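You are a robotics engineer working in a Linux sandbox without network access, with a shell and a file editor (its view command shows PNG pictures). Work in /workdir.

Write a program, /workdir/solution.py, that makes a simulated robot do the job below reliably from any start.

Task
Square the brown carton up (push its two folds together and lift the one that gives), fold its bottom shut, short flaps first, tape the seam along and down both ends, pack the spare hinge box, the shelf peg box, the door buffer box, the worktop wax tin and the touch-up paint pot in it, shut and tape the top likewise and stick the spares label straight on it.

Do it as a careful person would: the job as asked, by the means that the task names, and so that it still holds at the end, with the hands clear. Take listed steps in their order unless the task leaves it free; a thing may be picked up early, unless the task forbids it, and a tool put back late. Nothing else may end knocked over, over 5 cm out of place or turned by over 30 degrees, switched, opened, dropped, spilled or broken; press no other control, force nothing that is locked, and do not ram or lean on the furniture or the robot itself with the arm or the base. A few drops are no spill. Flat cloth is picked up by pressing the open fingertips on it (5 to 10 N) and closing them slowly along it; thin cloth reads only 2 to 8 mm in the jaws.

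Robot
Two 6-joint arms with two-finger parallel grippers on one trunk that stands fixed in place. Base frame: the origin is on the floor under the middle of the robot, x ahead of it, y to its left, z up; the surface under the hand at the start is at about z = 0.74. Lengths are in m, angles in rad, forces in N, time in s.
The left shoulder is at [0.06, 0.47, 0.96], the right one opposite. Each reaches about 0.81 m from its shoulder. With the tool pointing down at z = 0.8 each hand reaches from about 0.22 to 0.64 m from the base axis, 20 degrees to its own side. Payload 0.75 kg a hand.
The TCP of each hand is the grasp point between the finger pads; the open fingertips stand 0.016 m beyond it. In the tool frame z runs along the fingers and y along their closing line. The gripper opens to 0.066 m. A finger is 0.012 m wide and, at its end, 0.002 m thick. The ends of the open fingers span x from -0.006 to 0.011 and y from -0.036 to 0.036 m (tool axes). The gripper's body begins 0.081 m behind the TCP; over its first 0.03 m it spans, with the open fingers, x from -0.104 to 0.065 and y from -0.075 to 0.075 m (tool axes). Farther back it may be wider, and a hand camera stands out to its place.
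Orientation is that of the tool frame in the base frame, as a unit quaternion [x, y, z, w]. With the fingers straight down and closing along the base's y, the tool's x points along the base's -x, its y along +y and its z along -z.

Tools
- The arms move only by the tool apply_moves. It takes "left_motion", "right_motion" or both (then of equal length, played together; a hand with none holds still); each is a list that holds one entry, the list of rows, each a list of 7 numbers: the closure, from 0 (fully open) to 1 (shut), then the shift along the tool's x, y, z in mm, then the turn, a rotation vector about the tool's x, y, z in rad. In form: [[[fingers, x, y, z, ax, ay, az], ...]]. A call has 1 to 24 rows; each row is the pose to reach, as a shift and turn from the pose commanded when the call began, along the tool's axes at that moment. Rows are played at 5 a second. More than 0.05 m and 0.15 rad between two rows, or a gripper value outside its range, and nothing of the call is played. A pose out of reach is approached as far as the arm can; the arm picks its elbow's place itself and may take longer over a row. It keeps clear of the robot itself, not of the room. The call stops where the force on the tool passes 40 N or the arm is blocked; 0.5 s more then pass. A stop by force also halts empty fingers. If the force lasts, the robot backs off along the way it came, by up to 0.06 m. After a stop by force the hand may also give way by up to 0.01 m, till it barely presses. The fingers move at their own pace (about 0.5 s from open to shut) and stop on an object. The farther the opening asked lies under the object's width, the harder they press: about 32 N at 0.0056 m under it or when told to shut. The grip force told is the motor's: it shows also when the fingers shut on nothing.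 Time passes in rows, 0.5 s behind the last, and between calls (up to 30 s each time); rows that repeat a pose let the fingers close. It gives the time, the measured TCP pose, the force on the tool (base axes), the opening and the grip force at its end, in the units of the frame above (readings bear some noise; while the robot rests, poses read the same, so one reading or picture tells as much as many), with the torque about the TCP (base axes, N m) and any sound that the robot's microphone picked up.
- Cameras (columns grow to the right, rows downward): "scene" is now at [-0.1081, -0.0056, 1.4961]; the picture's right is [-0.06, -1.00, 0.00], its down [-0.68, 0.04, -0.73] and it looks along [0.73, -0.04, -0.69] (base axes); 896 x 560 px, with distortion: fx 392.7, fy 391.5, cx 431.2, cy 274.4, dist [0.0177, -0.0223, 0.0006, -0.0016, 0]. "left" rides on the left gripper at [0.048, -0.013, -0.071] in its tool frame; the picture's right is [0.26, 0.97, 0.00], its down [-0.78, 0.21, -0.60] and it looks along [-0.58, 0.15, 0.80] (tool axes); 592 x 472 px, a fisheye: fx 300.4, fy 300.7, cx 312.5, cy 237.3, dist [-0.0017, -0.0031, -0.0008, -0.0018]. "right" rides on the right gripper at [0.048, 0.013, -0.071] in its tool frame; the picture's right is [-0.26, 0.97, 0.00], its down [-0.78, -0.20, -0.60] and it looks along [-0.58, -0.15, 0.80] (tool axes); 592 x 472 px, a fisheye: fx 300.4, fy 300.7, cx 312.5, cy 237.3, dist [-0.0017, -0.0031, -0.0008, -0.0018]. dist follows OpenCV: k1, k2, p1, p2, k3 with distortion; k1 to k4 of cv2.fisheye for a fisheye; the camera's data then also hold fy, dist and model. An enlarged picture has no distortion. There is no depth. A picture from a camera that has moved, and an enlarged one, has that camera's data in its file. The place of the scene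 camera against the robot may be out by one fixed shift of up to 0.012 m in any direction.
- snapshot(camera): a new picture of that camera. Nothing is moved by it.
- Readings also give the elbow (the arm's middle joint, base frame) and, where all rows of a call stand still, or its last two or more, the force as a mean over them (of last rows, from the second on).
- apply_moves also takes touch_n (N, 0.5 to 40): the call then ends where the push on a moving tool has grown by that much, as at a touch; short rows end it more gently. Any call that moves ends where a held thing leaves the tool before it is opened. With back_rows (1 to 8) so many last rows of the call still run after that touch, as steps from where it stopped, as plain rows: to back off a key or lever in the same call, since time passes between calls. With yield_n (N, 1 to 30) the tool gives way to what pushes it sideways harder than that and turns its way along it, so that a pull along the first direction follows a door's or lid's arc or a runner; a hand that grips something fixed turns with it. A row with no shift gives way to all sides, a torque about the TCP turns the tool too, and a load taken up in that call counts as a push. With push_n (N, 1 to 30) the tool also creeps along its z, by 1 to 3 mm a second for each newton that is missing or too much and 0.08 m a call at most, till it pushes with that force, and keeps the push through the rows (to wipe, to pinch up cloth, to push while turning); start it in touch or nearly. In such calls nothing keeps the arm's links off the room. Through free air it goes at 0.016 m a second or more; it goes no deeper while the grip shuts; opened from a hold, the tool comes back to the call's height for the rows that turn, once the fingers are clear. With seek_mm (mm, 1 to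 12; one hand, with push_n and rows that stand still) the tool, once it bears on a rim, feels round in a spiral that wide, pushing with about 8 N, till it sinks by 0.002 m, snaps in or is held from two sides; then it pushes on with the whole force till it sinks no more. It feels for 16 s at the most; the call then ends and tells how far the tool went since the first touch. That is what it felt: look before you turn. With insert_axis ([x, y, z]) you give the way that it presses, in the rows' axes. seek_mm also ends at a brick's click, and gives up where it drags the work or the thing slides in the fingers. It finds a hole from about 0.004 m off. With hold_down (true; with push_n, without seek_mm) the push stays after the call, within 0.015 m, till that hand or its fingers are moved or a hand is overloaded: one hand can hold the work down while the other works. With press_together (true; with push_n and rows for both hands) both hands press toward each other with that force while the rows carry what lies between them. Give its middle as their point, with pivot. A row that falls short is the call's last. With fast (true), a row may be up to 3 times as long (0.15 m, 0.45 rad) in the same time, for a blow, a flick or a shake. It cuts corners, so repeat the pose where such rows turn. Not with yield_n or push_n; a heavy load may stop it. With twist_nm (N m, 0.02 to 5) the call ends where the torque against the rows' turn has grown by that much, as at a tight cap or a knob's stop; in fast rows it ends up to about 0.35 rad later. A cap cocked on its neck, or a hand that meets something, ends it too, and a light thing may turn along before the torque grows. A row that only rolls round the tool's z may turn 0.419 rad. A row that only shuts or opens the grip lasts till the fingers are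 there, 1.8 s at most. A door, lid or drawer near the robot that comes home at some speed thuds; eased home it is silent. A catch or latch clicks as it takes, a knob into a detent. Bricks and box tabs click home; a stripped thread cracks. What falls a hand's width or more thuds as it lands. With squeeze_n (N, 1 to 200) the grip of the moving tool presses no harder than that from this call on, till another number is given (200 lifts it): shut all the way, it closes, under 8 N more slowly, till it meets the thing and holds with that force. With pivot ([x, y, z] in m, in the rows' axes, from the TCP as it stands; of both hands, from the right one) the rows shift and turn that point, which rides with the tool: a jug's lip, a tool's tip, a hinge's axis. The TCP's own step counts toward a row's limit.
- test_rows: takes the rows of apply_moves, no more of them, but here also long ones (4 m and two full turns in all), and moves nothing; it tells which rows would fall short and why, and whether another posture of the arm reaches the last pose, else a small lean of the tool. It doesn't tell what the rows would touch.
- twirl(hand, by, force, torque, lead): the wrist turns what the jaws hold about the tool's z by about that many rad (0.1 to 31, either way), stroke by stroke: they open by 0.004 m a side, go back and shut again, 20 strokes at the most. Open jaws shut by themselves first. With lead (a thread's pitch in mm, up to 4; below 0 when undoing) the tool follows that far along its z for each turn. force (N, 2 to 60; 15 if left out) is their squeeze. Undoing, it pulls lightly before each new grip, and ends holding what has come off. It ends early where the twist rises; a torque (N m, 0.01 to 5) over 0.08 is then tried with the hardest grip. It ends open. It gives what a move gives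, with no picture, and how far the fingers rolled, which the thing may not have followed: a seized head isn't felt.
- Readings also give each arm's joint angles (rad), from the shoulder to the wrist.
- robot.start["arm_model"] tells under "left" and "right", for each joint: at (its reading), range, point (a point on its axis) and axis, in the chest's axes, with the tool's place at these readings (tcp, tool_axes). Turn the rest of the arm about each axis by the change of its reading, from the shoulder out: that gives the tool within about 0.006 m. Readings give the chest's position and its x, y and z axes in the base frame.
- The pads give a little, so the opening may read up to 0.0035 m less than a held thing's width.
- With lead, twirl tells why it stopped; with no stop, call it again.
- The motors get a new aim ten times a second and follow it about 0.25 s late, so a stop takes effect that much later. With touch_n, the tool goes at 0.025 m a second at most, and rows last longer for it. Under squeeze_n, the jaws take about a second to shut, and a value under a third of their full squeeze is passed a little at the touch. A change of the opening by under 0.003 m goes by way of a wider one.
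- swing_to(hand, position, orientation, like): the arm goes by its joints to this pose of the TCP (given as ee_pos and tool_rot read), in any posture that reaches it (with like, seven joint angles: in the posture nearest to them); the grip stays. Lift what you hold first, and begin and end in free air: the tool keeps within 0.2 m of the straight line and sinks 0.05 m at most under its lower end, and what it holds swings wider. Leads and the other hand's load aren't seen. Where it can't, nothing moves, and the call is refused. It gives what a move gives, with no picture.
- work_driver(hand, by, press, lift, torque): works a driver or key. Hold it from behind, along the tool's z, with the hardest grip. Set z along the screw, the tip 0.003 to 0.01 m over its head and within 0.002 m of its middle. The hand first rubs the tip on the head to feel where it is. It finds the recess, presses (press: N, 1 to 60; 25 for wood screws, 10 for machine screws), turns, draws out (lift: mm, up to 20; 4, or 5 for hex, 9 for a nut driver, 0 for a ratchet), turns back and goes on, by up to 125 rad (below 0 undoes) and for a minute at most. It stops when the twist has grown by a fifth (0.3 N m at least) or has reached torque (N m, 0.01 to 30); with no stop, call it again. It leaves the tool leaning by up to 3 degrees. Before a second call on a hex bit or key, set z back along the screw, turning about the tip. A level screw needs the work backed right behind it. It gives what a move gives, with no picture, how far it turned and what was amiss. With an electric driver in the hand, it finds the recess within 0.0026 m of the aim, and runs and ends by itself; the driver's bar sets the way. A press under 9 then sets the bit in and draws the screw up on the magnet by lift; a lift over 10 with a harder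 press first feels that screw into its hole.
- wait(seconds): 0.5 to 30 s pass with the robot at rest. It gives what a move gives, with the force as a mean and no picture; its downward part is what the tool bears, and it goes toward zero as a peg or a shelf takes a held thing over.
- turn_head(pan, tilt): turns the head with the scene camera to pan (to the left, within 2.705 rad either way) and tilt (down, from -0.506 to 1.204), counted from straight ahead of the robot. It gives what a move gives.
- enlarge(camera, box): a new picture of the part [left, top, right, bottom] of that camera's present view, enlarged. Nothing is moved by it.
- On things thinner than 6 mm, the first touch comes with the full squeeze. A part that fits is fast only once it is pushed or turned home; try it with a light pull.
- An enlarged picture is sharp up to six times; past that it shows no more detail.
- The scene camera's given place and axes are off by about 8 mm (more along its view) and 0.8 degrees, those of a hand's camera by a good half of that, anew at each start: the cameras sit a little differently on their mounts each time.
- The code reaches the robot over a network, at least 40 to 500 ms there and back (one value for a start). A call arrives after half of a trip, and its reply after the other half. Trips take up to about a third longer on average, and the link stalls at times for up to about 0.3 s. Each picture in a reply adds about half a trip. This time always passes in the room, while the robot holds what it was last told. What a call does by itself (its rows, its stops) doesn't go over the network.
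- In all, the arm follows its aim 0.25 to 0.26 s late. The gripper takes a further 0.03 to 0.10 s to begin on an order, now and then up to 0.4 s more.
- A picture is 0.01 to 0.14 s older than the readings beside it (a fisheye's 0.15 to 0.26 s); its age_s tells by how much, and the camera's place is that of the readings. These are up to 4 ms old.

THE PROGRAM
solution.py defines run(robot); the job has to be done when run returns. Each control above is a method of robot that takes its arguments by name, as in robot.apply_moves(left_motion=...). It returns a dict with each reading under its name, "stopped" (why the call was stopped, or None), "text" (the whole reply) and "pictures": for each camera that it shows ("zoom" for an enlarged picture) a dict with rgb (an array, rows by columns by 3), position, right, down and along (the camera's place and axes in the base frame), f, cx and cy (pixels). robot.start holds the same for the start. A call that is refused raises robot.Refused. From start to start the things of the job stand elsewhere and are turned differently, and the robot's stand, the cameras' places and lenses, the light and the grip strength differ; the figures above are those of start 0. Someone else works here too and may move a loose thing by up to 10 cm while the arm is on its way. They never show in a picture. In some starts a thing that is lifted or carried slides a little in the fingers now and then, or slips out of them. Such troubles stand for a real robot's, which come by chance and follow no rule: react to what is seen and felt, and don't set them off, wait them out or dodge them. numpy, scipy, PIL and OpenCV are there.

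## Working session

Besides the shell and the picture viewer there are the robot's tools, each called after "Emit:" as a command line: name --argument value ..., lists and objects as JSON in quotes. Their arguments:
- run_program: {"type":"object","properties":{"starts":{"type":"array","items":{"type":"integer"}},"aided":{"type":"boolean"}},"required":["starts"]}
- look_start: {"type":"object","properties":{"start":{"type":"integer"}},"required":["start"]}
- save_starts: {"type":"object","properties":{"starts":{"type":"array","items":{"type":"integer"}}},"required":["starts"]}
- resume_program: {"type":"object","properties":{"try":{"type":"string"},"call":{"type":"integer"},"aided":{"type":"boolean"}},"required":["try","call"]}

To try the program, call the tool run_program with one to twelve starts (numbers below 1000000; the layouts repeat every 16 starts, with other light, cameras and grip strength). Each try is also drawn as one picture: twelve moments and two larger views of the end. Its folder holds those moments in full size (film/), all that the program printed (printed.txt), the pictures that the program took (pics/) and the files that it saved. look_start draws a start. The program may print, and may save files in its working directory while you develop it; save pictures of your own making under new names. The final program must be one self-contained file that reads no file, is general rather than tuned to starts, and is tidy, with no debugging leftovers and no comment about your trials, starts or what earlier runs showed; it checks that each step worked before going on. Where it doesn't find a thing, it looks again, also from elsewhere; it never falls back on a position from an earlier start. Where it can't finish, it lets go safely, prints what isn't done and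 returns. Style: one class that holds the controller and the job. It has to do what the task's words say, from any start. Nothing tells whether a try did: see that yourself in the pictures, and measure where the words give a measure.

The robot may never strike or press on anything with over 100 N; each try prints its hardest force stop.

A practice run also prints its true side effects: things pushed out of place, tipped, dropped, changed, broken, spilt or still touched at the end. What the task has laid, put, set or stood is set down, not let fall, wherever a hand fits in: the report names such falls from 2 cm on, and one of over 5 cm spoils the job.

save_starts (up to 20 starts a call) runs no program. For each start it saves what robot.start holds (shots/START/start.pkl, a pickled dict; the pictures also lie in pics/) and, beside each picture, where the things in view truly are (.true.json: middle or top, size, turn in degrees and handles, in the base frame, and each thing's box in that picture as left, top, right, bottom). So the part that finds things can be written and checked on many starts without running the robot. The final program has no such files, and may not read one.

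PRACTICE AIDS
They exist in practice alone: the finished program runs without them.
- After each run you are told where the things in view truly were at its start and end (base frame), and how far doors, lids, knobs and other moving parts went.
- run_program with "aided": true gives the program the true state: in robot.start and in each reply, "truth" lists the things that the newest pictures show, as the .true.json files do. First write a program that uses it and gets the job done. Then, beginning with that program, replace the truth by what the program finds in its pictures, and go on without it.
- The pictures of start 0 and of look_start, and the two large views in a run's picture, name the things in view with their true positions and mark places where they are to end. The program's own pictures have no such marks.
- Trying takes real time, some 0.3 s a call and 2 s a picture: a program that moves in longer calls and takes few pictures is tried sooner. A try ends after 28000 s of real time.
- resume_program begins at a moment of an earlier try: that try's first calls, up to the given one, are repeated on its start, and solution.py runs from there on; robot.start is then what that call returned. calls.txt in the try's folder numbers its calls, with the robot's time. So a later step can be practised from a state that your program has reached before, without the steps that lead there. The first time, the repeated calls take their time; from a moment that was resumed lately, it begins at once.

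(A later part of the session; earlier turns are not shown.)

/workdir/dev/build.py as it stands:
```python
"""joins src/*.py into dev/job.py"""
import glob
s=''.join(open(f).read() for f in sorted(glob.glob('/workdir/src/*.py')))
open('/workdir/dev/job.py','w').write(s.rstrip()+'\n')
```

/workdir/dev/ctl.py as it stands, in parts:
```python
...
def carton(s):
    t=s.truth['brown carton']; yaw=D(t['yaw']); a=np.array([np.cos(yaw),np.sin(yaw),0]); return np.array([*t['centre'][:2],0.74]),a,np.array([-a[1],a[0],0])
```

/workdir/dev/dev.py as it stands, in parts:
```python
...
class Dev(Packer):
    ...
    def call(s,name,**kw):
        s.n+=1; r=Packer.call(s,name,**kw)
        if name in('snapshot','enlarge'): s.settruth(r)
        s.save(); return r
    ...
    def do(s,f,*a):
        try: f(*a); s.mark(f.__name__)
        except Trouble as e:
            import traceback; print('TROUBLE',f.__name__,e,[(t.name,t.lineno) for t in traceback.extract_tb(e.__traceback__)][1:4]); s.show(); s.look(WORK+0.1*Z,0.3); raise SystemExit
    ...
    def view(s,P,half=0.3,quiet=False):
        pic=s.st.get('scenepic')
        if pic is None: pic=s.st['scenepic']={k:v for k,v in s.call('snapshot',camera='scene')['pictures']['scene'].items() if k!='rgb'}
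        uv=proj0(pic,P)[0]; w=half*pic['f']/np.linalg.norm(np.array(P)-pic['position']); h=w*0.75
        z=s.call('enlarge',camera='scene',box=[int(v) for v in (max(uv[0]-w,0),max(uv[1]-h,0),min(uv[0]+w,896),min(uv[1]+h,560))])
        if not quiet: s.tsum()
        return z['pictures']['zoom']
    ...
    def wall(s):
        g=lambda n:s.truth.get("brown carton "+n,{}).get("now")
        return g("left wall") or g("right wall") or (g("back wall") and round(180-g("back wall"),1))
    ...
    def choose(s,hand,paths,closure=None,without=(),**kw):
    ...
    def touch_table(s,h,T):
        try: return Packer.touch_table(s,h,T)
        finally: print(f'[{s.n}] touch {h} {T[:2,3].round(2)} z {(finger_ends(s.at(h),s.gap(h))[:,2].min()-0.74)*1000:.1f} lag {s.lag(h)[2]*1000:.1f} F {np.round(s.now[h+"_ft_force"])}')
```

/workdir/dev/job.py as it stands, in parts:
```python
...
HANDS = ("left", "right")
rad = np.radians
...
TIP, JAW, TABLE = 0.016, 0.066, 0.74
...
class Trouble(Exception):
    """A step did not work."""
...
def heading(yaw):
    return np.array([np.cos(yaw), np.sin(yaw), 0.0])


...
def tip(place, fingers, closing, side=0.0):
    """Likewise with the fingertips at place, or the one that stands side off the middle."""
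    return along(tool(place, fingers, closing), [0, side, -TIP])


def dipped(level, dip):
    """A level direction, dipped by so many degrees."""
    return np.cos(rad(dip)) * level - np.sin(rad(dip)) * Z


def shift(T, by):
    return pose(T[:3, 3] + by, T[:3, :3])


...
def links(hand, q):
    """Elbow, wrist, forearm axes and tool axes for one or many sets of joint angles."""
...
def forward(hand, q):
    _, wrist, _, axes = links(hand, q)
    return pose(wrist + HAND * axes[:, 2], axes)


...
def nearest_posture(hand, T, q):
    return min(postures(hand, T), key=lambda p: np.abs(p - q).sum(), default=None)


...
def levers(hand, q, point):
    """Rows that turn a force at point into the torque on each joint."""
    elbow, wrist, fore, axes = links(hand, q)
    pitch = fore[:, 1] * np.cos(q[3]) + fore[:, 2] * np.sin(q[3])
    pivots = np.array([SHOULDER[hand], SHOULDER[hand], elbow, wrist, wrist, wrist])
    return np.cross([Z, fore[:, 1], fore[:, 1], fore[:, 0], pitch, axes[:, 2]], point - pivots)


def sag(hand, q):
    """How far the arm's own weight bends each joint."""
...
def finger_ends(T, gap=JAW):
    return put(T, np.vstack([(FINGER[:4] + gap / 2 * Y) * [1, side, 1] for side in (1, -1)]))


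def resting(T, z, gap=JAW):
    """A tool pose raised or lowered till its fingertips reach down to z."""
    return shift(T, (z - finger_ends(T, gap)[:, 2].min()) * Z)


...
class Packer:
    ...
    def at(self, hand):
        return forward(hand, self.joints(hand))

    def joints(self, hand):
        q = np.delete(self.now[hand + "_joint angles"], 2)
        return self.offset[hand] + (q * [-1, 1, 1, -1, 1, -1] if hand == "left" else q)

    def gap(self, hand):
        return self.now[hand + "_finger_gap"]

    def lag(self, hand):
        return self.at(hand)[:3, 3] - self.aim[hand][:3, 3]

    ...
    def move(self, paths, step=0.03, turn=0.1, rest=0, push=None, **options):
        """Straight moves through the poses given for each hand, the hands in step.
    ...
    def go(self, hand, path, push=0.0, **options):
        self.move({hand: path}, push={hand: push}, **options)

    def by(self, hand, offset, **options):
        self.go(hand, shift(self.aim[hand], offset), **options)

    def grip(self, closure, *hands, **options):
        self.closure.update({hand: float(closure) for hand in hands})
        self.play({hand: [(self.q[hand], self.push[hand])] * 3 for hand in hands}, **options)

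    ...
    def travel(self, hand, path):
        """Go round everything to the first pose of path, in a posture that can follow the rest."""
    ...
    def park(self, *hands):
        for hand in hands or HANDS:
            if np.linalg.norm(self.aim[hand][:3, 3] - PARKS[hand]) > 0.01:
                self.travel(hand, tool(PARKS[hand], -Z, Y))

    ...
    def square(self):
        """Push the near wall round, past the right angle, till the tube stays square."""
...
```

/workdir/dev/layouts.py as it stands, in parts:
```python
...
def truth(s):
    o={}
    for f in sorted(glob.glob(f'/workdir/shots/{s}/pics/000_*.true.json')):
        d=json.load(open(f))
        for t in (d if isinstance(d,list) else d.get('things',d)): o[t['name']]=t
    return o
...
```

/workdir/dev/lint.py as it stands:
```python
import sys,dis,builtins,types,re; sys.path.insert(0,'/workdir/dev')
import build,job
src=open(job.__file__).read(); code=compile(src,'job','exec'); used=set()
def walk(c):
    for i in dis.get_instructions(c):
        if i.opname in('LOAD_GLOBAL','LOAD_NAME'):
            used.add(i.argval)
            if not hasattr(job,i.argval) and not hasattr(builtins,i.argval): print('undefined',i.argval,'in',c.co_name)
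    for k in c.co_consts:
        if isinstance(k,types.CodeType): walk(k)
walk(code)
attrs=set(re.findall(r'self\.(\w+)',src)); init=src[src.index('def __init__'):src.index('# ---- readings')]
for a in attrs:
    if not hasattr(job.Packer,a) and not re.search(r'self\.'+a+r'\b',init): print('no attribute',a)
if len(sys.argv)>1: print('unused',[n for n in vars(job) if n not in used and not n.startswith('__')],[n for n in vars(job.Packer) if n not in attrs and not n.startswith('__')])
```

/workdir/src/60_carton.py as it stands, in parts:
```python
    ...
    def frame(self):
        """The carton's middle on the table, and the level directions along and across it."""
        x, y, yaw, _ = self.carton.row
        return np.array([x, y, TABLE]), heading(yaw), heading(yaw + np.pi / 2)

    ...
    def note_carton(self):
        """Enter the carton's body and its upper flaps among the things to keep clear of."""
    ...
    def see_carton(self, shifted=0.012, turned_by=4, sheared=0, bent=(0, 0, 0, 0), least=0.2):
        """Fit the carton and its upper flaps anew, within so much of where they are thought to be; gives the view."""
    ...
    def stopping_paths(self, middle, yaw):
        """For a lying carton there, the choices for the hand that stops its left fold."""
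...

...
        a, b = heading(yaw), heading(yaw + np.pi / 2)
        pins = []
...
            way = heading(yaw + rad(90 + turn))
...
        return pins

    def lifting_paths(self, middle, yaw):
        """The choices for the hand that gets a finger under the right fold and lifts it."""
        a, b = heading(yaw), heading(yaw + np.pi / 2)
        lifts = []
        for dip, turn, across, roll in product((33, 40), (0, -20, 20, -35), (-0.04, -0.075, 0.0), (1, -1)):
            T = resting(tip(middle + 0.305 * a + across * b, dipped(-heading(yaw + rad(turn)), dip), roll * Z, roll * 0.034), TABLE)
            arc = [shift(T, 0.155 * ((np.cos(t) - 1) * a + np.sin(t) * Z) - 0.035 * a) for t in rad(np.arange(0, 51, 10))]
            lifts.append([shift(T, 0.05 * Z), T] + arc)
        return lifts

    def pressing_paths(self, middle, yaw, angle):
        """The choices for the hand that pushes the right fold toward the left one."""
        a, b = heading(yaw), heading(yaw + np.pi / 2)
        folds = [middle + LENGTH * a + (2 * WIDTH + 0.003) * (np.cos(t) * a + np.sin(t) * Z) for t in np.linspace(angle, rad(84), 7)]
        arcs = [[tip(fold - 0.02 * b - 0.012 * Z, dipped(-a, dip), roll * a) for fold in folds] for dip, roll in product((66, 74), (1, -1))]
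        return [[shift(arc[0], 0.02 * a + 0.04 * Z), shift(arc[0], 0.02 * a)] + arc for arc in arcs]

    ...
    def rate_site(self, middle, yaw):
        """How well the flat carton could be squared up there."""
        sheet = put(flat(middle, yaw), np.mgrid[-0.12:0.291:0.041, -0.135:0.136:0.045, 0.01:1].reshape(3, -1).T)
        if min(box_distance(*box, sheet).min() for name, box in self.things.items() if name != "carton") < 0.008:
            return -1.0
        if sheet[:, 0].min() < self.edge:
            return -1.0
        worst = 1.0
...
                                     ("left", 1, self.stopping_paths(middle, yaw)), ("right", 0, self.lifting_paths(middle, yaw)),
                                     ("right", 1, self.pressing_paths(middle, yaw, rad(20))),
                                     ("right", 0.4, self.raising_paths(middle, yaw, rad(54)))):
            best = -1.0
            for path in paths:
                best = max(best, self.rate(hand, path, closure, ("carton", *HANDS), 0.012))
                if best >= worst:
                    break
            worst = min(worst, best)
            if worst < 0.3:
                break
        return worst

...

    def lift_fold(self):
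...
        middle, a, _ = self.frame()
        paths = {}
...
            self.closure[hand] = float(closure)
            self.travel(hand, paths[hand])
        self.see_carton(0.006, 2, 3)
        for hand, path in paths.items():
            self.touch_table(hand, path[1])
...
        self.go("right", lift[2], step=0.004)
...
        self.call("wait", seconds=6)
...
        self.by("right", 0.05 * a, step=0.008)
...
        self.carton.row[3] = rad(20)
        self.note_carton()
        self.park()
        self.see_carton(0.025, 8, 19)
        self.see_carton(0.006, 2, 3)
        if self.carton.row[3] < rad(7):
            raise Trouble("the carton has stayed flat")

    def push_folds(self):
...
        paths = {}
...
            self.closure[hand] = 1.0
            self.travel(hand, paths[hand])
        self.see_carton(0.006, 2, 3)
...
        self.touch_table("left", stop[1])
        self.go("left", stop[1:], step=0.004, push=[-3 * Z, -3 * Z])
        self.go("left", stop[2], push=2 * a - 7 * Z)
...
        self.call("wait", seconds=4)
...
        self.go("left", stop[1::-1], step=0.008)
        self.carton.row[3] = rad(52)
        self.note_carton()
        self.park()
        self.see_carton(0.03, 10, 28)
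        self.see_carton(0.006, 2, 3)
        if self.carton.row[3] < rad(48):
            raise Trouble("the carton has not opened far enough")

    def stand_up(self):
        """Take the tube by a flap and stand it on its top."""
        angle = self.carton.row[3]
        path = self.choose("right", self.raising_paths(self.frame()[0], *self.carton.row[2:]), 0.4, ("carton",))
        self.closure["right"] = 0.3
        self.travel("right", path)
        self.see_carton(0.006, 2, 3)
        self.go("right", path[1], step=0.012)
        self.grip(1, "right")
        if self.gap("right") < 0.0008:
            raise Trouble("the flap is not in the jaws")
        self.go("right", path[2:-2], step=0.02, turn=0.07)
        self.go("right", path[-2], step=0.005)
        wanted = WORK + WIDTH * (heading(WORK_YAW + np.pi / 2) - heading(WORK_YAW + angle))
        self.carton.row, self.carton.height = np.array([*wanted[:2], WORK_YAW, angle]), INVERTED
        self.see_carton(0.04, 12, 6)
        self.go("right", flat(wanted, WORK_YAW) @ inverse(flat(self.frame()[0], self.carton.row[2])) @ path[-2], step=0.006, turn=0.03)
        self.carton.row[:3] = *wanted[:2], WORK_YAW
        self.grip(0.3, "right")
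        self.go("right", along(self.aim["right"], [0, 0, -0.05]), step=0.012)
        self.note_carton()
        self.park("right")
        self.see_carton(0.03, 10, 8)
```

```bash
cd /workdir; cat src/75_tape.py src/80_pack.py
```

```text
    # ---- the tape ----

    def gun_pose(self, roller, pitch, ahead):
        """The tool pose that brings the held gun's roller to a point, its nose pitched down by so many degrees."""
        u, v = dipped(ahead, pitch), dipped(ahead, pitch - 90)
        return along(pose(roller, np.column_stack([u, v, np.cross(u, v)])), -ROLLER) @ self.held["right"].grip

    def note_grip(self, grip):
        self.held["right"].grip = grip
        self.load["right"] = (4.5, np.c_[put(inverse(grip), GUN_BALLS[:, :3]), GUN_BALLS[:, 3]])
        self.nose["right"] = put(inverse(grip), ROLLER)

    def take_gun(self):
        """Lift the tape gun by its handle."""
        self.find_gun()
        grips = [self.gun @ tool(GUN_GRIP + x * X, dipped(X, dip), Y)
                 for dip, x in ((27, 0), (34, 0.012), (41, 0.022), (48, 0.023), (55, 0.023))]
        T = self.choose("right", [[shift(T, 0.07 * Z), T] for T in grips], 0, (*GUN_PARTS, "left"), near=0.008)[1]
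        grip = inverse(self.gun) @ T
        self.closure["right"] = 0.0
        self.travel("right", [shift(T, 0.07 * Z), T])
        if not still_there(self.look(put(self.gun, ROLL), 0.14), "tape", put(self.gun, drum(0.106, 0.05) + ROLL)):
            raise Trouble("the tape gun has moved")
        self.go("right", T, step=0.01)
        self.grip(1, "right")
        if not 0.012 < self.gap("right") < 0.03:
            self.grip(0, "right")
            raise Trouble("the tape gun is not in the jaws")
        for name in GUN_PARTS:
            del self.things[name]
        self.held["right"] = SimpleNamespace(name="tape gun", home=T, opening=0)
        self.note_grip(grip)
        self.by("right", 0.16 * Z, step=0.02)

    def see_gun(self):
        """Find how the gun sits in the jaws, from its roll as seen in a few poses."""
        sights, roll = [], drum(0.106, 0.05) + ROLL
        for place, yaw in (([0.45, -0.42, 0.9], 5), ([0.44, -0.3, 0.98], 30), ([0.42, -0.33, 0.92], 60)):
            with suppress(NoRoom):
                self.travel("right", self.choose("right", [[self.gun_pose(np.add(place, [0, 0, up]), 50, heading(rad(yaw)))] for up in (0, 0.04)]))
                middle = put(self.at("right") @ inverse(self.held["right"].grip), ROLL)
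                view = self.look(middle, 0.13)
                near = outline(view, put(self.at("right") @ inverse(self.held["right"].grip), roll), 0.025)
                scale = pixels_per_metre(view, middle)
                sights += [(view, self.at("right"), pixels, roll)
                           for pixels in blobs(coloured(view, "tape") & near, 0.02 * scale, (0.03 * scale) ** 2)[:1]]
        if len(sights) < 2:
            raise Trouble("the tape gun is not to be seen in the hand")
        handle = pose(self.held["right"].grip[:3, 3])
        T, misfit = fit_outline([(*rest, corners - handle[:3, 3]) for *rest, corners in sights],
                                [inverse(self.held["right"].grip) @ handle], np.array([0.003, 0.001, 0.003, 0.02, 0.08, 0.02]))
        if misfit > 0.004:
            raise Trouble("the tape gun sits badly in the hand")
        self.note_grip(handle @ inverse(T))

    def return_gun(self):
        home = self.held["right"].home
        self.set_down("right", [shift(home, 0.08 * Z), home])
        self.nose["right"] = TIP * Z
        self.note_gun()

    def run_tape(self, marks):
        _, f, _ = self.frame()
        path = [self.gun_pose(self.top() + (x * f + z * Z) / 1000, pitch, f) for x, z, pitch, _, _ in marks]
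        return path, [ahead * f + up * Z for *_, ahead, up in marks]

    def tape_seam(self):
        """Tape up the far wall, along the seam and down the near wall, while the left hand holds the flaps."""
        for tries_left in (2, 1, 0):
            try:
                self.take_gun()
                break
            except Trouble:
                if not tries_left or "right" in self.held:
                    raise
                self.back_off("right")
                self.park("right")
        self.see_gun()
        self.see_carton(0.008, 3, 2)
        _, f, n = self.frame()
        (first, first_push), (second, second_push) = self.run_tape(TAPE_ON), self.run_tape(TAPE_OFF)
        self.travel("right", first + second)
        self.go("right", first[1:], push=first_push[1:], step=0.005, turn=0.04)
        aside = shift(self.aim["left"], 0.06 * n + 0.05 * f)
        self.go("left", [shift(self.aim["left"], 0.03 * Z + 0.03 * n), shift(aside, 0.03 * Z), shift(aside, 0.005 * Z)], step=0.012)
        self.go("left", aside, push=-14 * Z, step=0.004)
        self.heard = ""
        self.go("right", second, push=second_push, step=0.006, turn=0.04)
        self.by("left", 0.04 * Z + 0.03 * n, step=0.012)
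        cut = "snap" in self.heard
        self.return_gun()
        self.park()
        self.see_carton(0.02, 6, 3, (0, 45, 0, 45))
        if min(self.bend(LEFT), self.bend(RIGHT)) < 80 or not cut:
            raise Trouble("the tape does not hold the flaps")
        self.carton.upper[:] = np.pi / 2
        self.note_carton()

    # ---- packing ----

    def packing_paths(self, name, grip):
        """The ways down into the carton to a good's berth, with the good either way round."""
        good, yaw = self.goods[name], self.carton.row[2]
        floor = flat([*self.carton.row[:2], TABLE + 2 * BOARD], yaw)
        place, turn = BERTHS[name]
        berth = put(floor, place) + good.size[2] / 2 * Z
        entry = put(floor, np.multiply(place, [0.7, 0.7, 0])) + (0.2 + good.size[2] / 2) * Z
        yaw += rad(turn + 90) - np.arctan2(grip[1, 1], grip[0, 1])
        return [[flat(point, yaw + half) @ grip for point in (entry, berth + 0.045 * Z, berth)] for half in (0, np.pi)]

    def packing_grips(self, name):
        """The grips with which the right hand can bring a good to its berth."""
        good = self.goods[name]
        choices = [self.grips(good, 0.016, [(lean, 0)]) for lean in (0, 12, -12, 22, -22, -30)]
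        scores = [max(self.rate("right", path, 1 - good.size[1] / JAW, ("carton", *HANDS), 0.012)
                      for path in self.packing_paths(name, grips[0])) for grips in choices]
        if max(scores) <= 0:
            raise NoRoom(f"no way into the carton for the {name}")
        return [grip for grips, score in zip(choices, scores) if score > 0.8 * max(scores) for grip in grips]

    def pack(self, name):
        """Put a good in the carton; the left hand first brings it within reach of the right if need be."""
        self.find_good(name)
        grips = self.packing_grips(name)
        try:
            self.way_to("right", name, grips)
        except NoRoom:
            self.hand_over(name, grips)
        grip = self.pick("right", name, grips)
        self.see_carton(0.008, 3)
        load = self.load.pop("right")
        path = self.choose("right", self.packing_paths(name, grip), 1 - self.goods[name].size[1] / JAW, ("carton",), near=0.012)
        self.load["right"] = load
        self.goods[name].T = path[-1] @ inverse(grip)
        self.held["right"].opening = 1 - (self.goods[name].size[1] + 0.01) / JAW
        self.set_down("right", path)
        self.park("right")
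        self.see_carton(0.02, 6)
        self.packed.append(name)

    def hand_over(self, name, grips):
        """The left hand stands a good where the right can take it by one of some grips."""
        good, goals = self.goods[name], []
        for spot, yaw in product(self.free_spots(name, np.arange(0.29, 0.44, 0.02), (0.04, 0.02, 0.06, 0)), rad(np.arange(0, 180, 30))):
            paths = [[shift(T, 0.045 * Z), T] for T in (flat(spot, yaw) @ grip for grip in grips[::1 + 2 * good.round])]
            if len(goals) < 12 and any(self.rate("right", path, 0, (name, *HANDS), 0.012) > 0.7 for path in paths):
                goals += [flat(spot, yaw), flat(spot, yaw + np.pi)]
        self.shift_good("left", name, goals)
        self.park("left")
        self.find_good(name)

    # ---- the label ----

    def take_label(self):
        """Peel the label off its feeder by the end that stands out; gives the way its jaws face."""
        self.find_label()
        d, front = self.label[:3, 0], put(self.label, -LABEL[0] / 2 * X)
        paths = [[tip(front + x * d + z * Z, dipped(d, dip), roll * Z) for x, z in ((-0.03, 0.012), (0.015, 0), (-0.09, 0.036), (-0.09, 0.14))]
                 for dip, roll in product((20, 25, 30), (1, -1))]
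        path = self.choose("left", paths, 0.55, ("label feeder",), near=0.01)
        self.closure["left"] = 0.55
        self.travel("left", path)
        self.go("left", path[1], step=0.006)
        self.grip(1, "left")
        self.go("left", path[2], step=0.006)
        self.go("left", path[3], step=0.015)
        return np.sign(path[0][2, 1])

    def stick_label(self):
        """Lay the label beside the tape, along the carton, and press it on."""
        roll = self.take_label()
        self.see_carton(0.008, 3)
        _, f, n = self.frame()
        end = self.top() + 0.043 * n - LABEL[0] / 2 * f
        path = [tip(end + x * f + z * Z, dipped(f, dip), roll * Z)
                for x, z, dip in ((0.024, 0.12, 30), (0.024, 0.07, 30), (0.018, 0.045, 28), (0.015, 0.025, 25), (0.015, 0.01, 22))]
        self.load["left"] = (0, np.array([[0, 0, 0.05, 0.04], [0, 0, 0.09, 0.04]]))
        self.travel("left", path)
        del self.load["left"]
        self.go("left", path[1:], step=0.006)
        self.dab(end + 0.09 * f, False)
        self.grip(0.8, "left")
        self.go("left", [shift(path[-1], 0.004 * Z - 0.04 * f), shift(path[-1], 0.05 * Z - 0.07 * f)], step=0.006)
        self.by("right", 0.03 * Z, step=0.01)
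        self.park("left")
        for x in (0.06, 0.035, 0.01, 0.104):
            self.dab(end + x * f, True)
        self.park()

    def dab(self, point, lift):
        _, f, n = self.frame()
        touches = [resting(tip(point, dipped(way, dip), roll * n), point[2], 0.04)
                   for way, dip, roll in product((f, -f), (90, 80, 70), (1, -1))]
        path = self.choose("right", [[shift(T, 0.04 * Z), T] for T in touches], 0.4, ("carton", *FLAPS), near=0.01)
        self.closure["right"] = 0.4
        self.travel("right", path)
        self.go("right", [shift(path[1], 0.008 * Z), path[1]] + [path[0]] * lift, step=0.006, push=[0 * Z, -6 * Z] + [0 * Z] * lift)
```

```bash
cd /workdir; python3 - <<'E'
import re
p='src/60_carton.py'; s=open(p).read()
s=s.replace('''    def lifting_paths(self, middle, yaw):''','''    def pinning_paths(self, middle, yaw):
        """The choices for the hand that wedges down the lower flap, whose edge stands a little beyond the upper one's."""
        a, b = heading(yaw), heading(yaw + np.pi / 2)
        pins = []
        for turn, dip, x, roll in product((0, -20, -35, -50), (58, 50), (-0.008, -0.04), (1, -1)):
            way = heading(yaw + rad(90 + turn))
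            T = resting(tip(middle + x * a - 0.152 * b, dipped(way, dip), roll * np.cross(Z, way)), TABLE, 0)
            pins.append([shift(T, 0.04 * Z), T, shift(T, 0.021 * b)])
        return pins

    def lifting_paths(self, middle, yaw):''')
s=s.replace('''        for hand, closure, paths in (("left", 1, self.stopping_paths(middle, yaw)), ("right", 0, self.lifting_paths(middle, yaw)),
''','''        for hand, closure, paths in (("left", 1, self.pinning_paths(middle, yaw)),
                                     ("left", 1, self.stopping_paths(middle, yaw)), ("right", 0, self.lifting_paths(middle, yaw)),
''')
a=s.index('    def push_folds(self):'); b=s.index('    def stand_up(self):')
s=s[:a]+'''    def lift_fold(self):
        """Pin the lower flap and lift the right fold, so that the carton stays a little open."""
        middle, a, _ = self.frame()
        paths = {}
        for hand, closure, choices in (("left", 1, self.pinning_paths), ("right", 0, self.lifting_paths)):
            paths[hand] = self.choose(hand, choices(middle, self.carton.row[2]), closure, ("carton", *HANDS), near=0.012)
            self.closure[hand] = float(closure)
            self.travel(hand, paths[hand])
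        self.see_carton(0.006, 2, 3)
        for hand, path in paths.items():
            self.touch_table(hand, path[1])
            paths[hand] = [shift(T, (self.at(hand)[2, 3] + 0.0005 - path[1][2, 3]) * Z) for T in path]
            self.go(hand, paths[hand][1], step=0.004)
        pin, lift = paths.values()
        self.go("right", lift[2], step=0.004)
        self.go("left", [pin[2]] * 2, step=0.004, push=[0 * Z, -9 * Z])
        self.go("right", lift[3:], step=0.01)
        self.call("wait", seconds=6)
        self.go("right", lift[-2:3:-1], step=0.012)
        self.by("right", 0.05 * a, step=0.008)
        self.go("left", pin[1::-1], step=0.008)
        self.carton.row[3] = rad(20)
        self.note_carton()
        self.park()
        self.see_carton(0.025, 8, 19)
        self.see_carton(0.006, 2, 3)
        if self.carton.row[3] < rad(7):
            raise Trouble("the carton has stayed flat")

    def push_folds(self):
        """Stop the left fold, and push the right one toward it till the tube is nearly square."""
        (middle, a, _), (yaw, angle) = self.frame(), self.carton.row[2:]
        paths = {}
        for hand, choices in (("left", self.stopping_paths(middle, yaw)), ("right", self.pressing_paths(middle, yaw, angle))):
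            paths[hand] = self.choose(hand, choices, 1, ("carton", *HANDS), near=0.012)
            self.closure[hand] = 1.0
            self.travel(hand, paths[hand])
        self.see_carton(0.006, 2, 3)
        stop, arc = paths.values()
        self.touch_table("left", stop[1])
        self.go("left", stop[1:], step=0.004, push=[-3 * Z, -3 * Z])
        self.go("left", stop[2], push=2 * a - 7 * Z)
        self.go("right", arc[1:3], step=0.006)
        self.go("right", arc[3:], step=0.008, push=-3 * a)
        self.call("wait", seconds=4)
        self.go("right", [arc[-2], shift(arc[-3], 0.02 * a), shift(arc[-3], 0.05 * a + 0.04 * Z)], step=0.01)
        self.go("left", stop[1::-1], step=0.008)
        self.carton.row[3] = rad(52)
        self.note_carton()
        self.park()
        self.see_carton(0.03, 10, 28)
        self.see_carton(0.006, 2, 3)
        if self.carton.row[3] < rad(48):
            raise Trouble("the carton has not opened far enough")

'''+s[b:]
open(p,'w').write(s)
E
cat > solution.py <<'E'
import sys; sys.path.insert(0,'/workdir/dev')
from dev import *
def run(robot):
    s=Dev(robot,('075_start13',225))
    s.do(s.lift_fold); s.do(s.push_folds); s.do(s.stand_up); s.do(s.square); s.do(s.shut_short_flaps)
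E
python3 dev/lint.py
```

```text
(no output)
```

Emit:
resume_program --try "075_start13" --call 225 --aided true

```text
start 13: the program ran to its end; ended at 507 s after 23 calls; force stops 0; side effects: none; picture: runs/078_start13/film.png
truly, at the start (base frame, m): brown carton middle [0.487, -0.142, 0.742], turned -112.0 degrees; spare hinge box middle [0.392, 0.192, 0.757], turned 100.0 degrees; brown carton inside top [0.445, -0.126, 0.828], turned -112.0 degrees; shelf peg box middle [0.338, 0.027, 0.753], turned -52.0 degrees; door buffer box middle [0.494, 0.179, 0.755], turned -62.0 degrees; worktop wax tin middle [0.37, 0.286, 0.753], turned -118.0 degrees; touch-up paint pot middle [0.48, 0.069, 0.765], turned -167.0 degrees; spares label middle [0.609, 0.121, 0.815], turned -94.0 degrees; brown carton left bottom flap middle [0.416, -0.076, 0.749], turned to 0.0 degrees (shut 90.0, open 0.0); brown carton front bottom flap middle [0.399, -0.107, 0.742], turned to 0.0 degrees (shut 90.0, open 0.0); brown carton back bottom flap middle [0.337, -0.265, 0.752], turned to 0.0 degrees (shut 90.0, open 0.0); brown carton left wall middle [0.499, -0.109, 0.749], turned to 2.0 degrees (shut 90.0, open 0.0); label feeder middle [0.635, 0.119, 0.777], turned -94.0 degrees; brown carton back wall middle [0.424, -0.3, 0.752], turned to 178.0 degrees (shut 90.0, open 0.0); brown carton left top flap middle [0.583, -0.143, 0.749], turned to 0.0 degrees (shut 90.0, open 0.0); brown carton front top flap middle [0.574, -0.177, 0.742], turned to 0.0 degrees (shut 90.0, open 0.0)
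truly, at the end (base frame, m): brown carton middle [0.483, -0.072, 0.742], turned -92.0 degrees; spare hinge box middle [0.392, 0.192, 0.757], turned 100.0 degrees; brown carton inside top [0.438, -0.071, 0.828], turned -92.0 degrees; shelf peg box middle [0.46, 0.38, 0.753], turned -134.0 degrees; door buffer box middle [0.494, 0.179, 0.755], turned -62.0 degrees; worktop wax tin middle [0.37, 0.286, 0.753], turned -118.0 degrees; touch-up paint pot middle [0.561, 0.278, 0.765], turned -169.0 degrees; spares label middle [0.609, 0.121, 0.815], turned -94.0 degrees
truly, parts that move: brown carton left bottom flap turns from 90 (shut) to 0 (open) degrees: 0 at the start, -0.2 to 1.2 on the way, -0.2 at the end; brown carton front bottom flap turns from 90 (shut) to 0 (open) degrees: 0 at the start, -0.8 to 0.4 on the way, 0.4 at the end; brown carton back bottom flap turns from 90 (shut) to 0 (open) degrees: 0 at the start, 0 to 0.4 on the way, 0.4 at the end; brown carton left wall turns from 90 (shut) to 0 (open) degrees: 2 at the start, 2 to 4.8 on the way, 2 at the end; brown carton back wall turns from 90 (shut) to 0 (open) degrees: 178 at the start, 175.2 to 178 on the way, 178 at the end; brown carton left top flap turns from 90 (shut) to 0 (open) degrees: 0 at the start, 0 to 0 on the way, 0 at the end; brown carton front top flap turns from 90 (shut) to 0 (open) degrees: 0 at the start, 0 to 0.2 on the way, 0.2 at the end; brown carton right wall turns from 90 (shut) to 0 (open) degrees: 2 at the start, 2 to 4.8 on the way, 2 at the end
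[229] C 0.472 -0.123 -89 3 f0.38 e-2,0,-0 w2.0 t0
[231] touch left [ 0.31 -0.08] z 0.3 lag 4.3 F [-1.  3.  2.]
[234] touch right [ 0.43 -0.42] z 1.9 lag 5.2 F [-5. -2. 11.]
[246] C 0.480 -0.095 -92 2 f0.26 e-3,-23,0 wNone t0
[247] C 0.478 -0.084 -92 3 f0.28 e-5,-12,-0 wNone t0
TROUBLE lift_fold the carton has stayed flat [('lift_fold', 1363)]
[247]  | l [0.301 0.501 1.08 ] e[0.5 1.3 0.4] 0.3d F[-1.  0. -1.] g0.0 | r [ 0.259 -0.659  1.102] e[-1.3  0.8  2. ] 0.2d F[-0.  1. -1.] g65.9
```

```bash
cd /workdir; cat > solution.py <<'E'
import sys; sys.path.insert(0,'/workdir/dev')
from dev import *
def run(robot):
    s=Dev(robot,('078_start13',229)); middle,a,b=s.frame()
    paths={}
    for hand, closure, choices in (("left", 1, s.pinning_paths), ("right", 0, s.lifting_paths)):
        paths[hand] = s.choose(hand, choices(middle, s.carton.row[2]), closure, ("carton", *HANDS), near=0.012)
        print(hand,paths[hand][1].round(2))
    def sh(t,V=middle+0.1*a,h=0.3):
        s.view(V,h,True); c=s.truth['brown carton']; print(s.n,t,'wall',s.wall(),c['centre'],c['yaw'],c['tilt'],'L',(s.lag('left')*1000).round(),np.round(s.now['left_ft_force']),'R',(s.lag('right')*1000).round(),np.round(s.now['right_ft_force']),'z',[round((finger_ends(s.at(h),s.gap(h))[:,2].min()-0.74)*1000,1) for h in HANDS])
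    for hand, path in paths.items():
        s.touch_table(hand, path[1])
        paths[hand] = [shift(T, (s.at(hand)[2, 3] + 0.0005 - path[1][2, 3]) * Z) for T in path]
        s.go(hand, paths[hand][1], step=0.004)
    pin, lift = paths.values(); sh('down')
    s.go("right", lift[2], step=0.004); sh('in')
    s.go("left", [pin[2]] * 2, step=0.004, push=[0 * Z, -9 * Z]); sh('pin')
    for T in lift[3:]: s.go('right',T,step=0.01); sh('lift')
E
```

```text
(no output)
```

Emit:
resume_program --try "078_start13" --call 229 --aided true

```text
start 13: the program ran to its end; ended at 484 s after 22 calls; force stops 0; side effects: spares carton right is still touched; picture: runs/079_start13/film.png
truly, at the start (base frame, m): brown carton middle [0.487, -0.142, 0.742], turned -112.0 degrees; spare hinge box middle [0.392, 0.192, 0.757], turned 100.0 degrees; brown carton inside top [0.445, -0.126, 0.828], turned -112.0 degrees; shelf peg box middle [0.338, 0.027, 0.753], turned -52.0 degrees; door buffer box middle [0.494, 0.179, 0.755], turned -62.0 degrees; worktop wax tin middle [0.37, 0.286, 0.753], turned -118.0 degrees; touch-up paint pot middle [0.48, 0.069, 0.765], turned -167.0 degrees; spares label middle [0.609, 0.121, 0.815], turned -94.0 degrees; brown carton left bottom flap middle [0.416, -0.076, 0.749], turned to 0.0 degrees (shut 90.0, open 0.0); brown carton front bottom flap middle [0.399, -0.107, 0.742], turned to 0.0 degrees (shut 90.0, open 0.0); brown carton back bottom flap middle [0.337, -0.265, 0.752], turned to 0.0 degrees (shut 90.0, open 0.0); brown carton left wall middle [0.499, -0.109, 0.749], turned to 2.0 degrees (shut 90.0, open 0.0); label feeder middle [0.635, 0.119, 0.777], turned -94.0 degrees; brown carton back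 wall middle [0.424, -0.3, 0.752], turned to 178.0 degrees (shut 90.0, open 0.0); brown carton left top flap middle [0.583, -0.143, 0.749], turned to 0.0 degrees (shut 90.0, open 0.0); brown carton front top flap middle [0.574, -0.177, 0.742], turned to 0.0 degrees (shut 90.0, open 0.0)
truly, at the end (base frame, m): brown carton middle [0.482, -0.07, 0.773], turned -91.0 degrees; spare hinge box middle [0.392, 0.192, 0.757], turned 100.0 degrees; brown carton inside top [0.438, -0.046, 0.857], turned -91.0 degrees; shelf peg box middle [0.46, 0.38, 0.753], turned -134.0 degrees; door buffer box middle [0.494, 0.179, 0.755], turned -62.0 degrees; worktop wax tin middle [0.37, 0.286, 0.753], turned -118.0 degrees; touch-up paint pot middle [0.561, 0.278, 0.765], turned -169.0 degrees; spares label middle [0.609, 0.121, 0.815], turned -94.0 degrees; brown carton front bottom flap middle [0.388, -0.068, 0.773], turned to -0.8 degrees (shut 90.0, open 0.0); brown carton left bottom flap middle [0.393, -0.031, 0.774], turned to 1.1 degrees (shut 90.0, open 0.0); brown carton right wall middle [0.478, -0.266, 0.833], turned to 4.7 degrees (shut 90.0, open 0.0); brown carton right bottom flap middle [0.388, -0.264, 0.833], turned to 0.1 degrees (shut 90.0, open 0.0); brown carton back wall middle [0.478, -0.229, 0.834], turned to 175.3 degrees (shut 90.0, open 0.0); brown carton back bottom flap middle [0.385, -0.227, 0.835], turned to 0.0 degrees (shut 90.0, open 0.0); brown carton left wall middle [0.482, -0.033, 0.774], turned to 4.7 degrees (shut 90.0, open 0.0); brown carton right top flap middle [0.568, -0.268, 0.833], turned to -0.1 degrees (shut 90.0, open 0.0)
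truly, parts that move: brown carton left bottom flap turns from 90 (shut) to 0 (open) degrees: 0 at the start, 0 to 1.3 on the way, 1.1 at the end; brown carton front bottom flap turns from 90 (shut) to 0 (open) degrees: 0 at the start, -0.8 to 0.1 on the way, -0.8 at the end; brown carton back bottom flap turns from 90 (shut) to 0 (open) degrees: 0 at the start, 0 to 0 on the way, 0 at the end; brown carton left wall turns from 90 (shut) to 0 (open) degrees: 2 at the start, 2 to 13.7 on the way, 4.7 at the end; brown carton back wall turns from 90 (shut) to 0 (open) degrees: 178 at the start, 166.3 to 178 on the way, 175.3 at the end; brown carton left top flap turns from 90 (shut) to 0 (open) degrees: 0 at the start, 0 to 0 on the way, 0 at the end; brown carton front top flap turns from 90 (shut) to 0 (open) degrees: 0 at the start, 0 to 0.1 on the way, 0.1 at the end; brown carton right bottom flap turns from 90 (shut) to 0 (open) degrees: 0.1 at the start, 0.1 to 0.1 on the way, 0.1 at the end
left [[-0.7   0.57  0.44  0.31]
 [ 0.48  0.82 -0.3  -0.08]
 [-0.53 -0.   -0.85  0.76]
 [ 0.    0.    0.    1.  ]]
right [[-1.   -0.   -0.    0.43]
 [-0.    0.54  0.84 -0.42]
 [ 0.    0.84 -0.54  0.78]
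 [ 0.    0.    0.    1.  ]]
[231] touch left [ 0.31 -0.08] z -0.1 lag 3.9 F [-2.  2.  4.]
[234] touch right [ 0.43 -0.42] z 1.5 lag 4.8 F [-6. -3. 11.]
237 down wall 2.0 [0.474, -0.123, 0.742] -89.0 0 L [-1. -2. -1.] [ 1. -2. -2.] R [-1. -2.  1.] [ 3. -2. -1.] z [np.float64(-0.2), np.float64(1.9)]
239 in wall 2.0 [0.475, -0.114, 0.742] -90.0 0 L [-2. -2.  0.] [ 2. -1. -1.] R [ 2. -6.  0.] [ 2. -3. -0.] z [np.float64(0.5), np.float64(1.8)]
241 pin wall 2.0 [0.476, -0.113, 0.742] -90.0 0 L [-2. -0. -0.] [ 0. -2.  7.] R [ 1. -4.  1.] [ 2. -1. -1.] z [np.float64(-0.1), np.float64(2.2)]
243 lift wall 9.2 [0.476, -0.112, 0.742] -90.0 0 L [-2. -0. -0.] [-1. -0.  9.] R [ 0. -3. -2.] [ 2. -1. -3.] z [np.float64(-0.1), np.float64(25.9)]
245 lift wall 13.6 [0.477, -0.11, 0.753] -90.0 4 L [-3. -1. -0.] [-2.  0. 10.] R [ 1. -6. -4.] [ 3. -3. -4.] z [np.float64(-0.1), np.float64(50.5)]
247 lift wall 4.7 [0.479, -0.096, 0.762] -90.0 9 L [-3. -0. -1.] [-1.  1. 11.] R [-1. -1. -1.] [ 2. -1. -3.] z [np.float64(-0.2), np.float64(77.5)]
249 lift wall 4.7 [0.48, -0.084, 0.768] -91.0 13 L [-3. -1. -0.] [-2.  0. 10.] R [-1. -2. -2.] [ 2.  0. -2.] z [np.float64(-0.1), np.float64(99.1)]
251 lift wall 4.7 [0.482, -0.07, 0.773] -91.0 15 L [-3. -1. -0.] [-2.  1. 11.] R [-1. -3. -3.] [ 0. -1. -1.] z [np.float64(-0.1), np.float64(117.3)]
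```

```bash
cd /workdir; cat runs/077_start13/printed.txt | cut -c1-200; cat runs/076_start13/printed.txt | cut -c1-200 | tail -12; tail -12 runs/077_start13/calls.txt | cut -c1-220
```

```text
in wall 2.0 [0.474, -0.123, 0.742] 0 L [6. 4. 1.] [-4.  8. 12.] R [-1. -2. -0.] [ 2. -0. -1.]
(8, 0) wall 2.0 [0.476, -0.12, 0.742] 0 L [3. 2. 1.] [-0.  4.  3.] R [-2.  2. -1.] [ 2. -4. -1.]
(14, 0) wall 2.0 [0.475, -0.121, 0.742] 0 L [4. 1. 1.] [-2.  7.  4.] R [-3.  1. -0.] [ 2. -5. -2.]
(14, 0.008) wall 2.0 [0.475, -0.121, 0.744] 1 L [ 3. -1.  2.] [-1.  8.  2.] R [-5.  0. -1.] [ 2. -5. -2.]
(19, 0.008) wall 2.0 [0.475, -0.121, 0.744] 1 L [ 3. -0.  2.] [-2. 10.  2.] R [-6.  0. -1.] [ 2. -8. -2.]
(24, 0.008) wall 2.0 [0.474, -0.121, 0.744] 1 L [ 5. -4.  6.] [-1.  8.  3.] R [-9.  1. -0.] [ 1. -7. -2.]
(24, 0.016) wall 2.0 [0.474, -0.121, 0.746] 2 L [ 5. -5.  6.] [-1.  8.  3.] R [-7.  1. -0.] [ 2. -8. -2.]
(20, 0.03) wall 2.0 [0.475, -0.121, 0.75] 4 L [ 5. -6.  7.] [-1.  7.  3.] R [-7. -0. -1.] [ 1. -6. -2.]
[235] in | l [0.438 0.014 0.759] e[5.5 4.4 1.4] 0.6d F[-2.  6. 10.] g0.0 | r [ 0.435 -0.396  0.779] e[ 1.  -8.2  0.5] 1.2d F[ 1. -3.  2.] g65.7
   T[237] wall 2.0 | bot L0.0 R0.1 F0.1 B0.0 | top L0.0 | ([0.475, -0.117, 0.742], -90.0, 0)
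[238]  | l [0.437 0.013 0.759] e[4.6 3.6 1.4] 0.4d F[-3.  7. 10.] g0.0 | r [ 0.434 -0.39   0.803] e[-0.7 -4.  -2. ] 0.3d F[ 2. -2. -3.] g66.1
   T[239] wall 2.0 | bot L0.0 R0.1 F0.1 B0.0 | top L0.0 | ([0.474, -0.117, 0.75], -90.0, 4)
[240]  | l [0.437 0.014 0.758] e[4.3 3.9 0.2] 0.5d F[-2.  6. 10.] g0.0 | r [ 0.433 -0.382  0.83 ] e[-1.2 -2.9 -1.8] 0.4d F[ 2. -2. -2.] g66.1
   T[241] wall 2.0 | bot L0.0 R0.1 F0.1 B0.0 | top L0.0 | ([0.474, -0.117, 0.758], -90.0, 8)
[242]  | l [0.437 0.014 0.758] e[4.3 3.9 0.2] 0.5d F[-3.  7. 10.] g0.0 | r [ 0.434 -0.37   0.854] e[-0.  -3.  -1.9] 0.7d F[ 3. -2. -2.] g66.1
   T[243] wall 2.0 | bot L0.0 R0.1 F0.1 B0.0 | top L0.0 | ([0.475, -0.115, 0.766], -90.0, 12)
[244]  | l [0.437 0.014 0.758] e[4.5 3.9 0.2] 0.5d F[-2.  5.  9.] g0.0 | r [ 0.434 -0.354  0.876] e[-0.5 -2.  -2.3] 0.8d F[ 2. -2. -2.] g66.1
   T[245] wall 2.0 | bot L0.0 R0.1 F0.1 B0.0 | top L0.0 | ([0.475, -0.114, 0.774], -90.0, 16)
[246]  | l [0.437 0.014 0.758] e[4.5 3.9 0.2] 0.5d F[-1.  6. 10.] g0.0 | r [ 0.434 -0.335  0.895] e[-0.1 -2.2 -2.4] 0.8d F[ 1. -1. -0.] g66.1
   T[247] wall 2.0 | bot L0.0 R0.1 F0.1 B0.0 | top L0.0 | ([0.475, -0.112, 0.781], -90.0, 19)
241 480.2 s apply_moves
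242 480.4 s enlarge
243 481.7 s apply_moves
244 481.9 s enlarge
245 482.8 s apply_moves
246 483.0 s enlarge
247 484.1 s apply_moves
248 484.3 s enlarge
249 485.6 s apply_moves
250 485.8 s enlarge
251 487.3 s apply_moves
252 487.4 s enlarge
```

```bash
cd /workdir; cat > solution.py <<'E'
import sys; sys.path.insert(0,'/workdir/dev')
from dev import *
def run(robot):
    s=Dev(robot,('075_start13',225)); V=[0.45,-0.2,0.78]; m,a,b=s.frame()
    s.grip(1,'right','left'); P={}
    for h,x,w in (('left',-0.14,a),('right',0.308,-a)):
        c=[resting(tip(m+x*a-0.02*b,dipped(w,58),r*a),TABLE,0) for r in (1,-1)]
        P[h]=s.choose(h,[[shift(T,0.04*Z),T] for T in c],1,('carton',)); s.travel(h,P[h]); s.touch_table(h,P[h][1])
        P[h]=shift(P[h][1],(s.at(h)[2,3]+0.0005-P[h][1][2,3])*Z); s.go(h,P[h],step=0.004)
    L,R=shift(P['left'],0.017*a),shift(P['right'],-0.015*a+0.002*Z); s.move({'left':L,'right':R},step=0.004)
    def sh(t):
        s.view(V,0.28,True); c=s.truth['brown carton']; print(s.n,t,'wall',s.wall(),c['centre'],c['tilt'],'L',(s.lag('left')*1000).round(),np.round(s.now['left_ft_force']),'R',(s.lag('right')*1000).round(),np.round(s.now['right_ft_force']))
    sh('in')
    for F,z in ((10,0),(20,0),(20,0.008),(30,0.008),(38,0.008),(45,0.008),(45,0.02),(40,0.04),(35,0.06)):
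        s.move({'left':L,'right':shift(R,z*Z-(0.17-np.sqrt(0.17**2-z*z))*a)},push={'left':F*a-3*Z,'right':-F*a},step=0.004); sh((F,z))
E
```

```text
(no output)
```

Emit:
resume_program --try "075_start13" --call 225 --aided true

```text
start 13: the program ran to its end; ended at 495 s after 32 calls; force stops 0; side effects: spares carton is still touched; spares carton left is still touched; spares carton right is still touched; picture: runs/080_start13/film.png
truly, at the start (base frame, m): brown carton middle [0.487, -0.142, 0.742], turned -112.0 degrees; spare hinge box middle [0.392, 0.192, 0.757], turned 100.0 degrees; brown carton inside top [0.445, -0.126, 0.828], turned -112.0 degrees; shelf peg box middle [0.338, 0.027, 0.753], turned -52.0 degrees; door buffer box middle [0.494, 0.179, 0.755], turned -62.0 degrees; worktop wax tin middle [0.37, 0.286, 0.753], turned -118.0 degrees; touch-up paint pot middle [0.48, 0.069, 0.765], turned -167.0 degrees; spares label middle [0.609, 0.121, 0.815], turned -94.0 degrees; brown carton left bottom flap middle [0.416, -0.076, 0.749], turned to 0.0 degrees (shut 90.0, open 0.0); brown carton front bottom flap middle [0.399, -0.107, 0.742], turned to 0.0 degrees (shut 90.0, open 0.0); brown carton back bottom flap middle [0.337, -0.265, 0.752], turned to 0.0 degrees (shut 90.0, open 0.0); brown carton left wall middle [0.499, -0.109, 0.749], turned to 2.0 degrees (shut 90.0, open 0.0); label feeder middle [0.635, 0.119, 0.777], turned -94.0 degrees; brown carton back wall middle [0.424, -0.3, 0.752], turned to 178.0 degrees (shut 90.0, open 0.0); brown carton left top flap middle [0.583, -0.143, 0.749], turned to 0.0 degrees (shut 90.0, open 0.0); brown carton front top flap middle [0.574, -0.177, 0.742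], turned to 0.0 degrees (shut 90.0, open 0.0)
truly, at the end (base frame, m): brown carton middle [0.491, -0.125, 0.769], turned -94.0 degrees; spare hinge box middle [0.392, 0.192, 0.757], turned 100.0 degrees; brown carton inside top [0.45, -0.113, 0.857], turned -94.0 degrees; shelf peg box middle [0.46, 0.38, 0.753], turned -134.0 degrees; door buffer box middle [0.494, 0.179, 0.755], turned -62.0 degrees; worktop wax tin middle [0.37, 0.286, 0.753], turned -118.0 degrees; touch-up paint pot middle [0.561, 0.278, 0.765], turned -169.0 degrees; spares label middle [0.609, 0.121, 0.815], turned -94.0 degrees; brown carton left wall middle [0.493, -0.089, 0.772], turned to 2.0 degrees (shut 90.0, open 0.0); brown carton right wall middle [0.477, -0.328, 0.795], turned to 2.0 degrees (shut 90.0, open 0.0); brown carton left bottom flap middle [0.404, -0.083, 0.775], turned to 0.0 degrees (shut 90.0, open 0.0); brown carton right bottom flap middle [0.387, -0.322, 0.798], turned to 0.1 degrees (shut 90.0, open 0.0); brown carton back wall middle [0.48, -0.292, 0.798], turned to 178.0 degrees (shut 90.0, open 0.0); brown carton left top flap middle [0.583, -0.096, 0.768], turned to 0.0 degrees (shut 90.0, open 0.0); brown carton back bottom flap middle [0.386, -0.286, 0.801], turned to 0.0 degrees (shut 90.0, open 0.0); brown carton front bottom flap middle [0.397, -0.118, 0.773], turned to 0.1 degrees (shut 90.0, open 0.0)
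truly, parts that move: brown carton left bottom flap turns from 90 (shut) to 0 (open) degrees: 0 at the start, 0 to 0 on the way, 0 at the end; brown carton front bottom flap turns from 90 (shut) to 0 (open) degrees: 0 at the start, 0 to 0.1 on the way, 0.1 at the end; brown carton back bottom flap turns from 90 (shut) to 0 (open) degrees: 0 at the start, 0 to 0 on the way, 0 at the end; brown carton left wall turns from 90 (shut) to 0 (open) degrees: 2 at the start, 2 to 2 on the way, 2 at the end; brown carton back wall turns from 90 (shut) to 0 (open) degrees: 178 at the start, 178 to 178 on the way, 178 at the end; brown carton left top flap turns from 90 (shut) to 0 (open) degrees: 0 at the start, 0 to 0 on the way, 0 at the end; brown carton front top flap turns from 90 (shut) to 0 (open) degrees: 0 at the start, 0 to 0.1 on the way, 0.1 at the end; brown carton right wall turns from 90 (shut) to 0 (open) degrees: 2 at the start, 2 to 2 on the way, 2 at the end
[230] touch left [0.45 0.02] z 0.8 lag 4.7 F [-2.  4.  5.]
[235] touch right [ 0.45 -0.44] z 0.6 lag 4.7 F [-7. -2. 11.]
239 in wall 2.0 [0.474, -0.123, 0.742] 0 L [ 1. -0.  2.] [-3.  2.  1.] R [-1. -1. -1.] [ 2.  0. -2.]
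241 (10, 0) wall 2.0 [0.474, -0.124, 0.742] 0 L [ 1. -3.  2.] [-2.  5.  0.] R [-4.  2. -1.] [ 2. -3. -1.]
243 (20, 0) wall 2.0 [0.476, -0.125, 0.744] 1 L [ 5. -3.  4.] [-2.  9.  0.] R [-6.  2. -1.] [ 2. -8. -1.]
245 (20, 0.008) wall 2.0 [0.477, -0.125, 0.746] 1 L [ 6. -4.  6.] [-3.  9.  1.] R [-6.  2. -1.] [ 1. -7. -3.]
247 (30, 0.008) wall 2.0 [0.481, -0.127, 0.75] 2 L [14. -4. 11.] [ 0. 11. -0.] R [-10.   1.  -1.] [  2. -12.  -2.]
249 (38, 0.008) wall 2.0 [0.486, -0.127, 0.753] 2 L [20. -5. 16.] [-1. 14.  0.] R [-11.   1.  -0.] [  1. -14.  -1.]
251 (45, 0.008) wall 2.0 [0.489, -0.127, 0.755] 3 L [24. -4. 17.] [-2. 17.  0.] R [-14.   2.   0.] [  0. -16.  -2.]
253 (45, 0.02) wall 2.0 [0.49, -0.127, 0.758] 3 L [27. -4. 19.] [-1. 17.  1.] R [-13.   1.  -1.] [  1. -16.  -2.]
255 (40, 0.04) wall 2.0 [0.491, -0.128, 0.765] 4 L [27. -5. 20.] [ 2. 12. -1.] R [-10.  -2.   1.] [  0. -13.  -1.]
257 (35, 0.06) wall 2.0 [0.491, -0.125, 0.769] 7 L [26. -3. 16.] [ 2. 11. -2.] R [-8. -5. -0.] [ -0. -13.   0.]
```

```bash
cd /workdir; cat > solution.py <<'E'
import sys; sys.path.insert(0,'/workdir/dev')
from dev import *
def run(robot):
    s=Dev(robot,('080_start13',239)); V=[0.45,-0.2,0.78]; m,a,b=s.frame(); L,R=s.aim['left'],s.aim['right']
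    def sh(t):
        for h in HANDS:
            q=s.joints(h)-s.offset[h]; qc=nearest_posture(h,s.sent[h],q); T=forward(h,q)
            el,wr,fore,axes=links(h,q); pitch=fore[:,1]*np.cos(q[3])+fore[:,2]*np.sin(q[3]); ax=np.array([Z,fore[:,1],fore[:,1],fore[:,0],pitch,axes[:,2]])
            tau=levers(h,q,T[:3,3])@np.array(s.now[h+'_ft_force'])+ax@np.array(s.now[h+'_moment'])
            print(t,h[0],'dq',((qc+sag(h,q)-q)*1000).round().astype(int),'tau',(-tau).round(2))
    for F in (0,10,20,30):
        s.move({'left':L,'right':R},push={'left':F*a-F/3*Z,'right':-F*a-F/3*Z},step=0.004,rest=3); sh(F)
    print(s.joints('left').round(2),s.joints('right').round(2))
E
```

```text
(no output)
```

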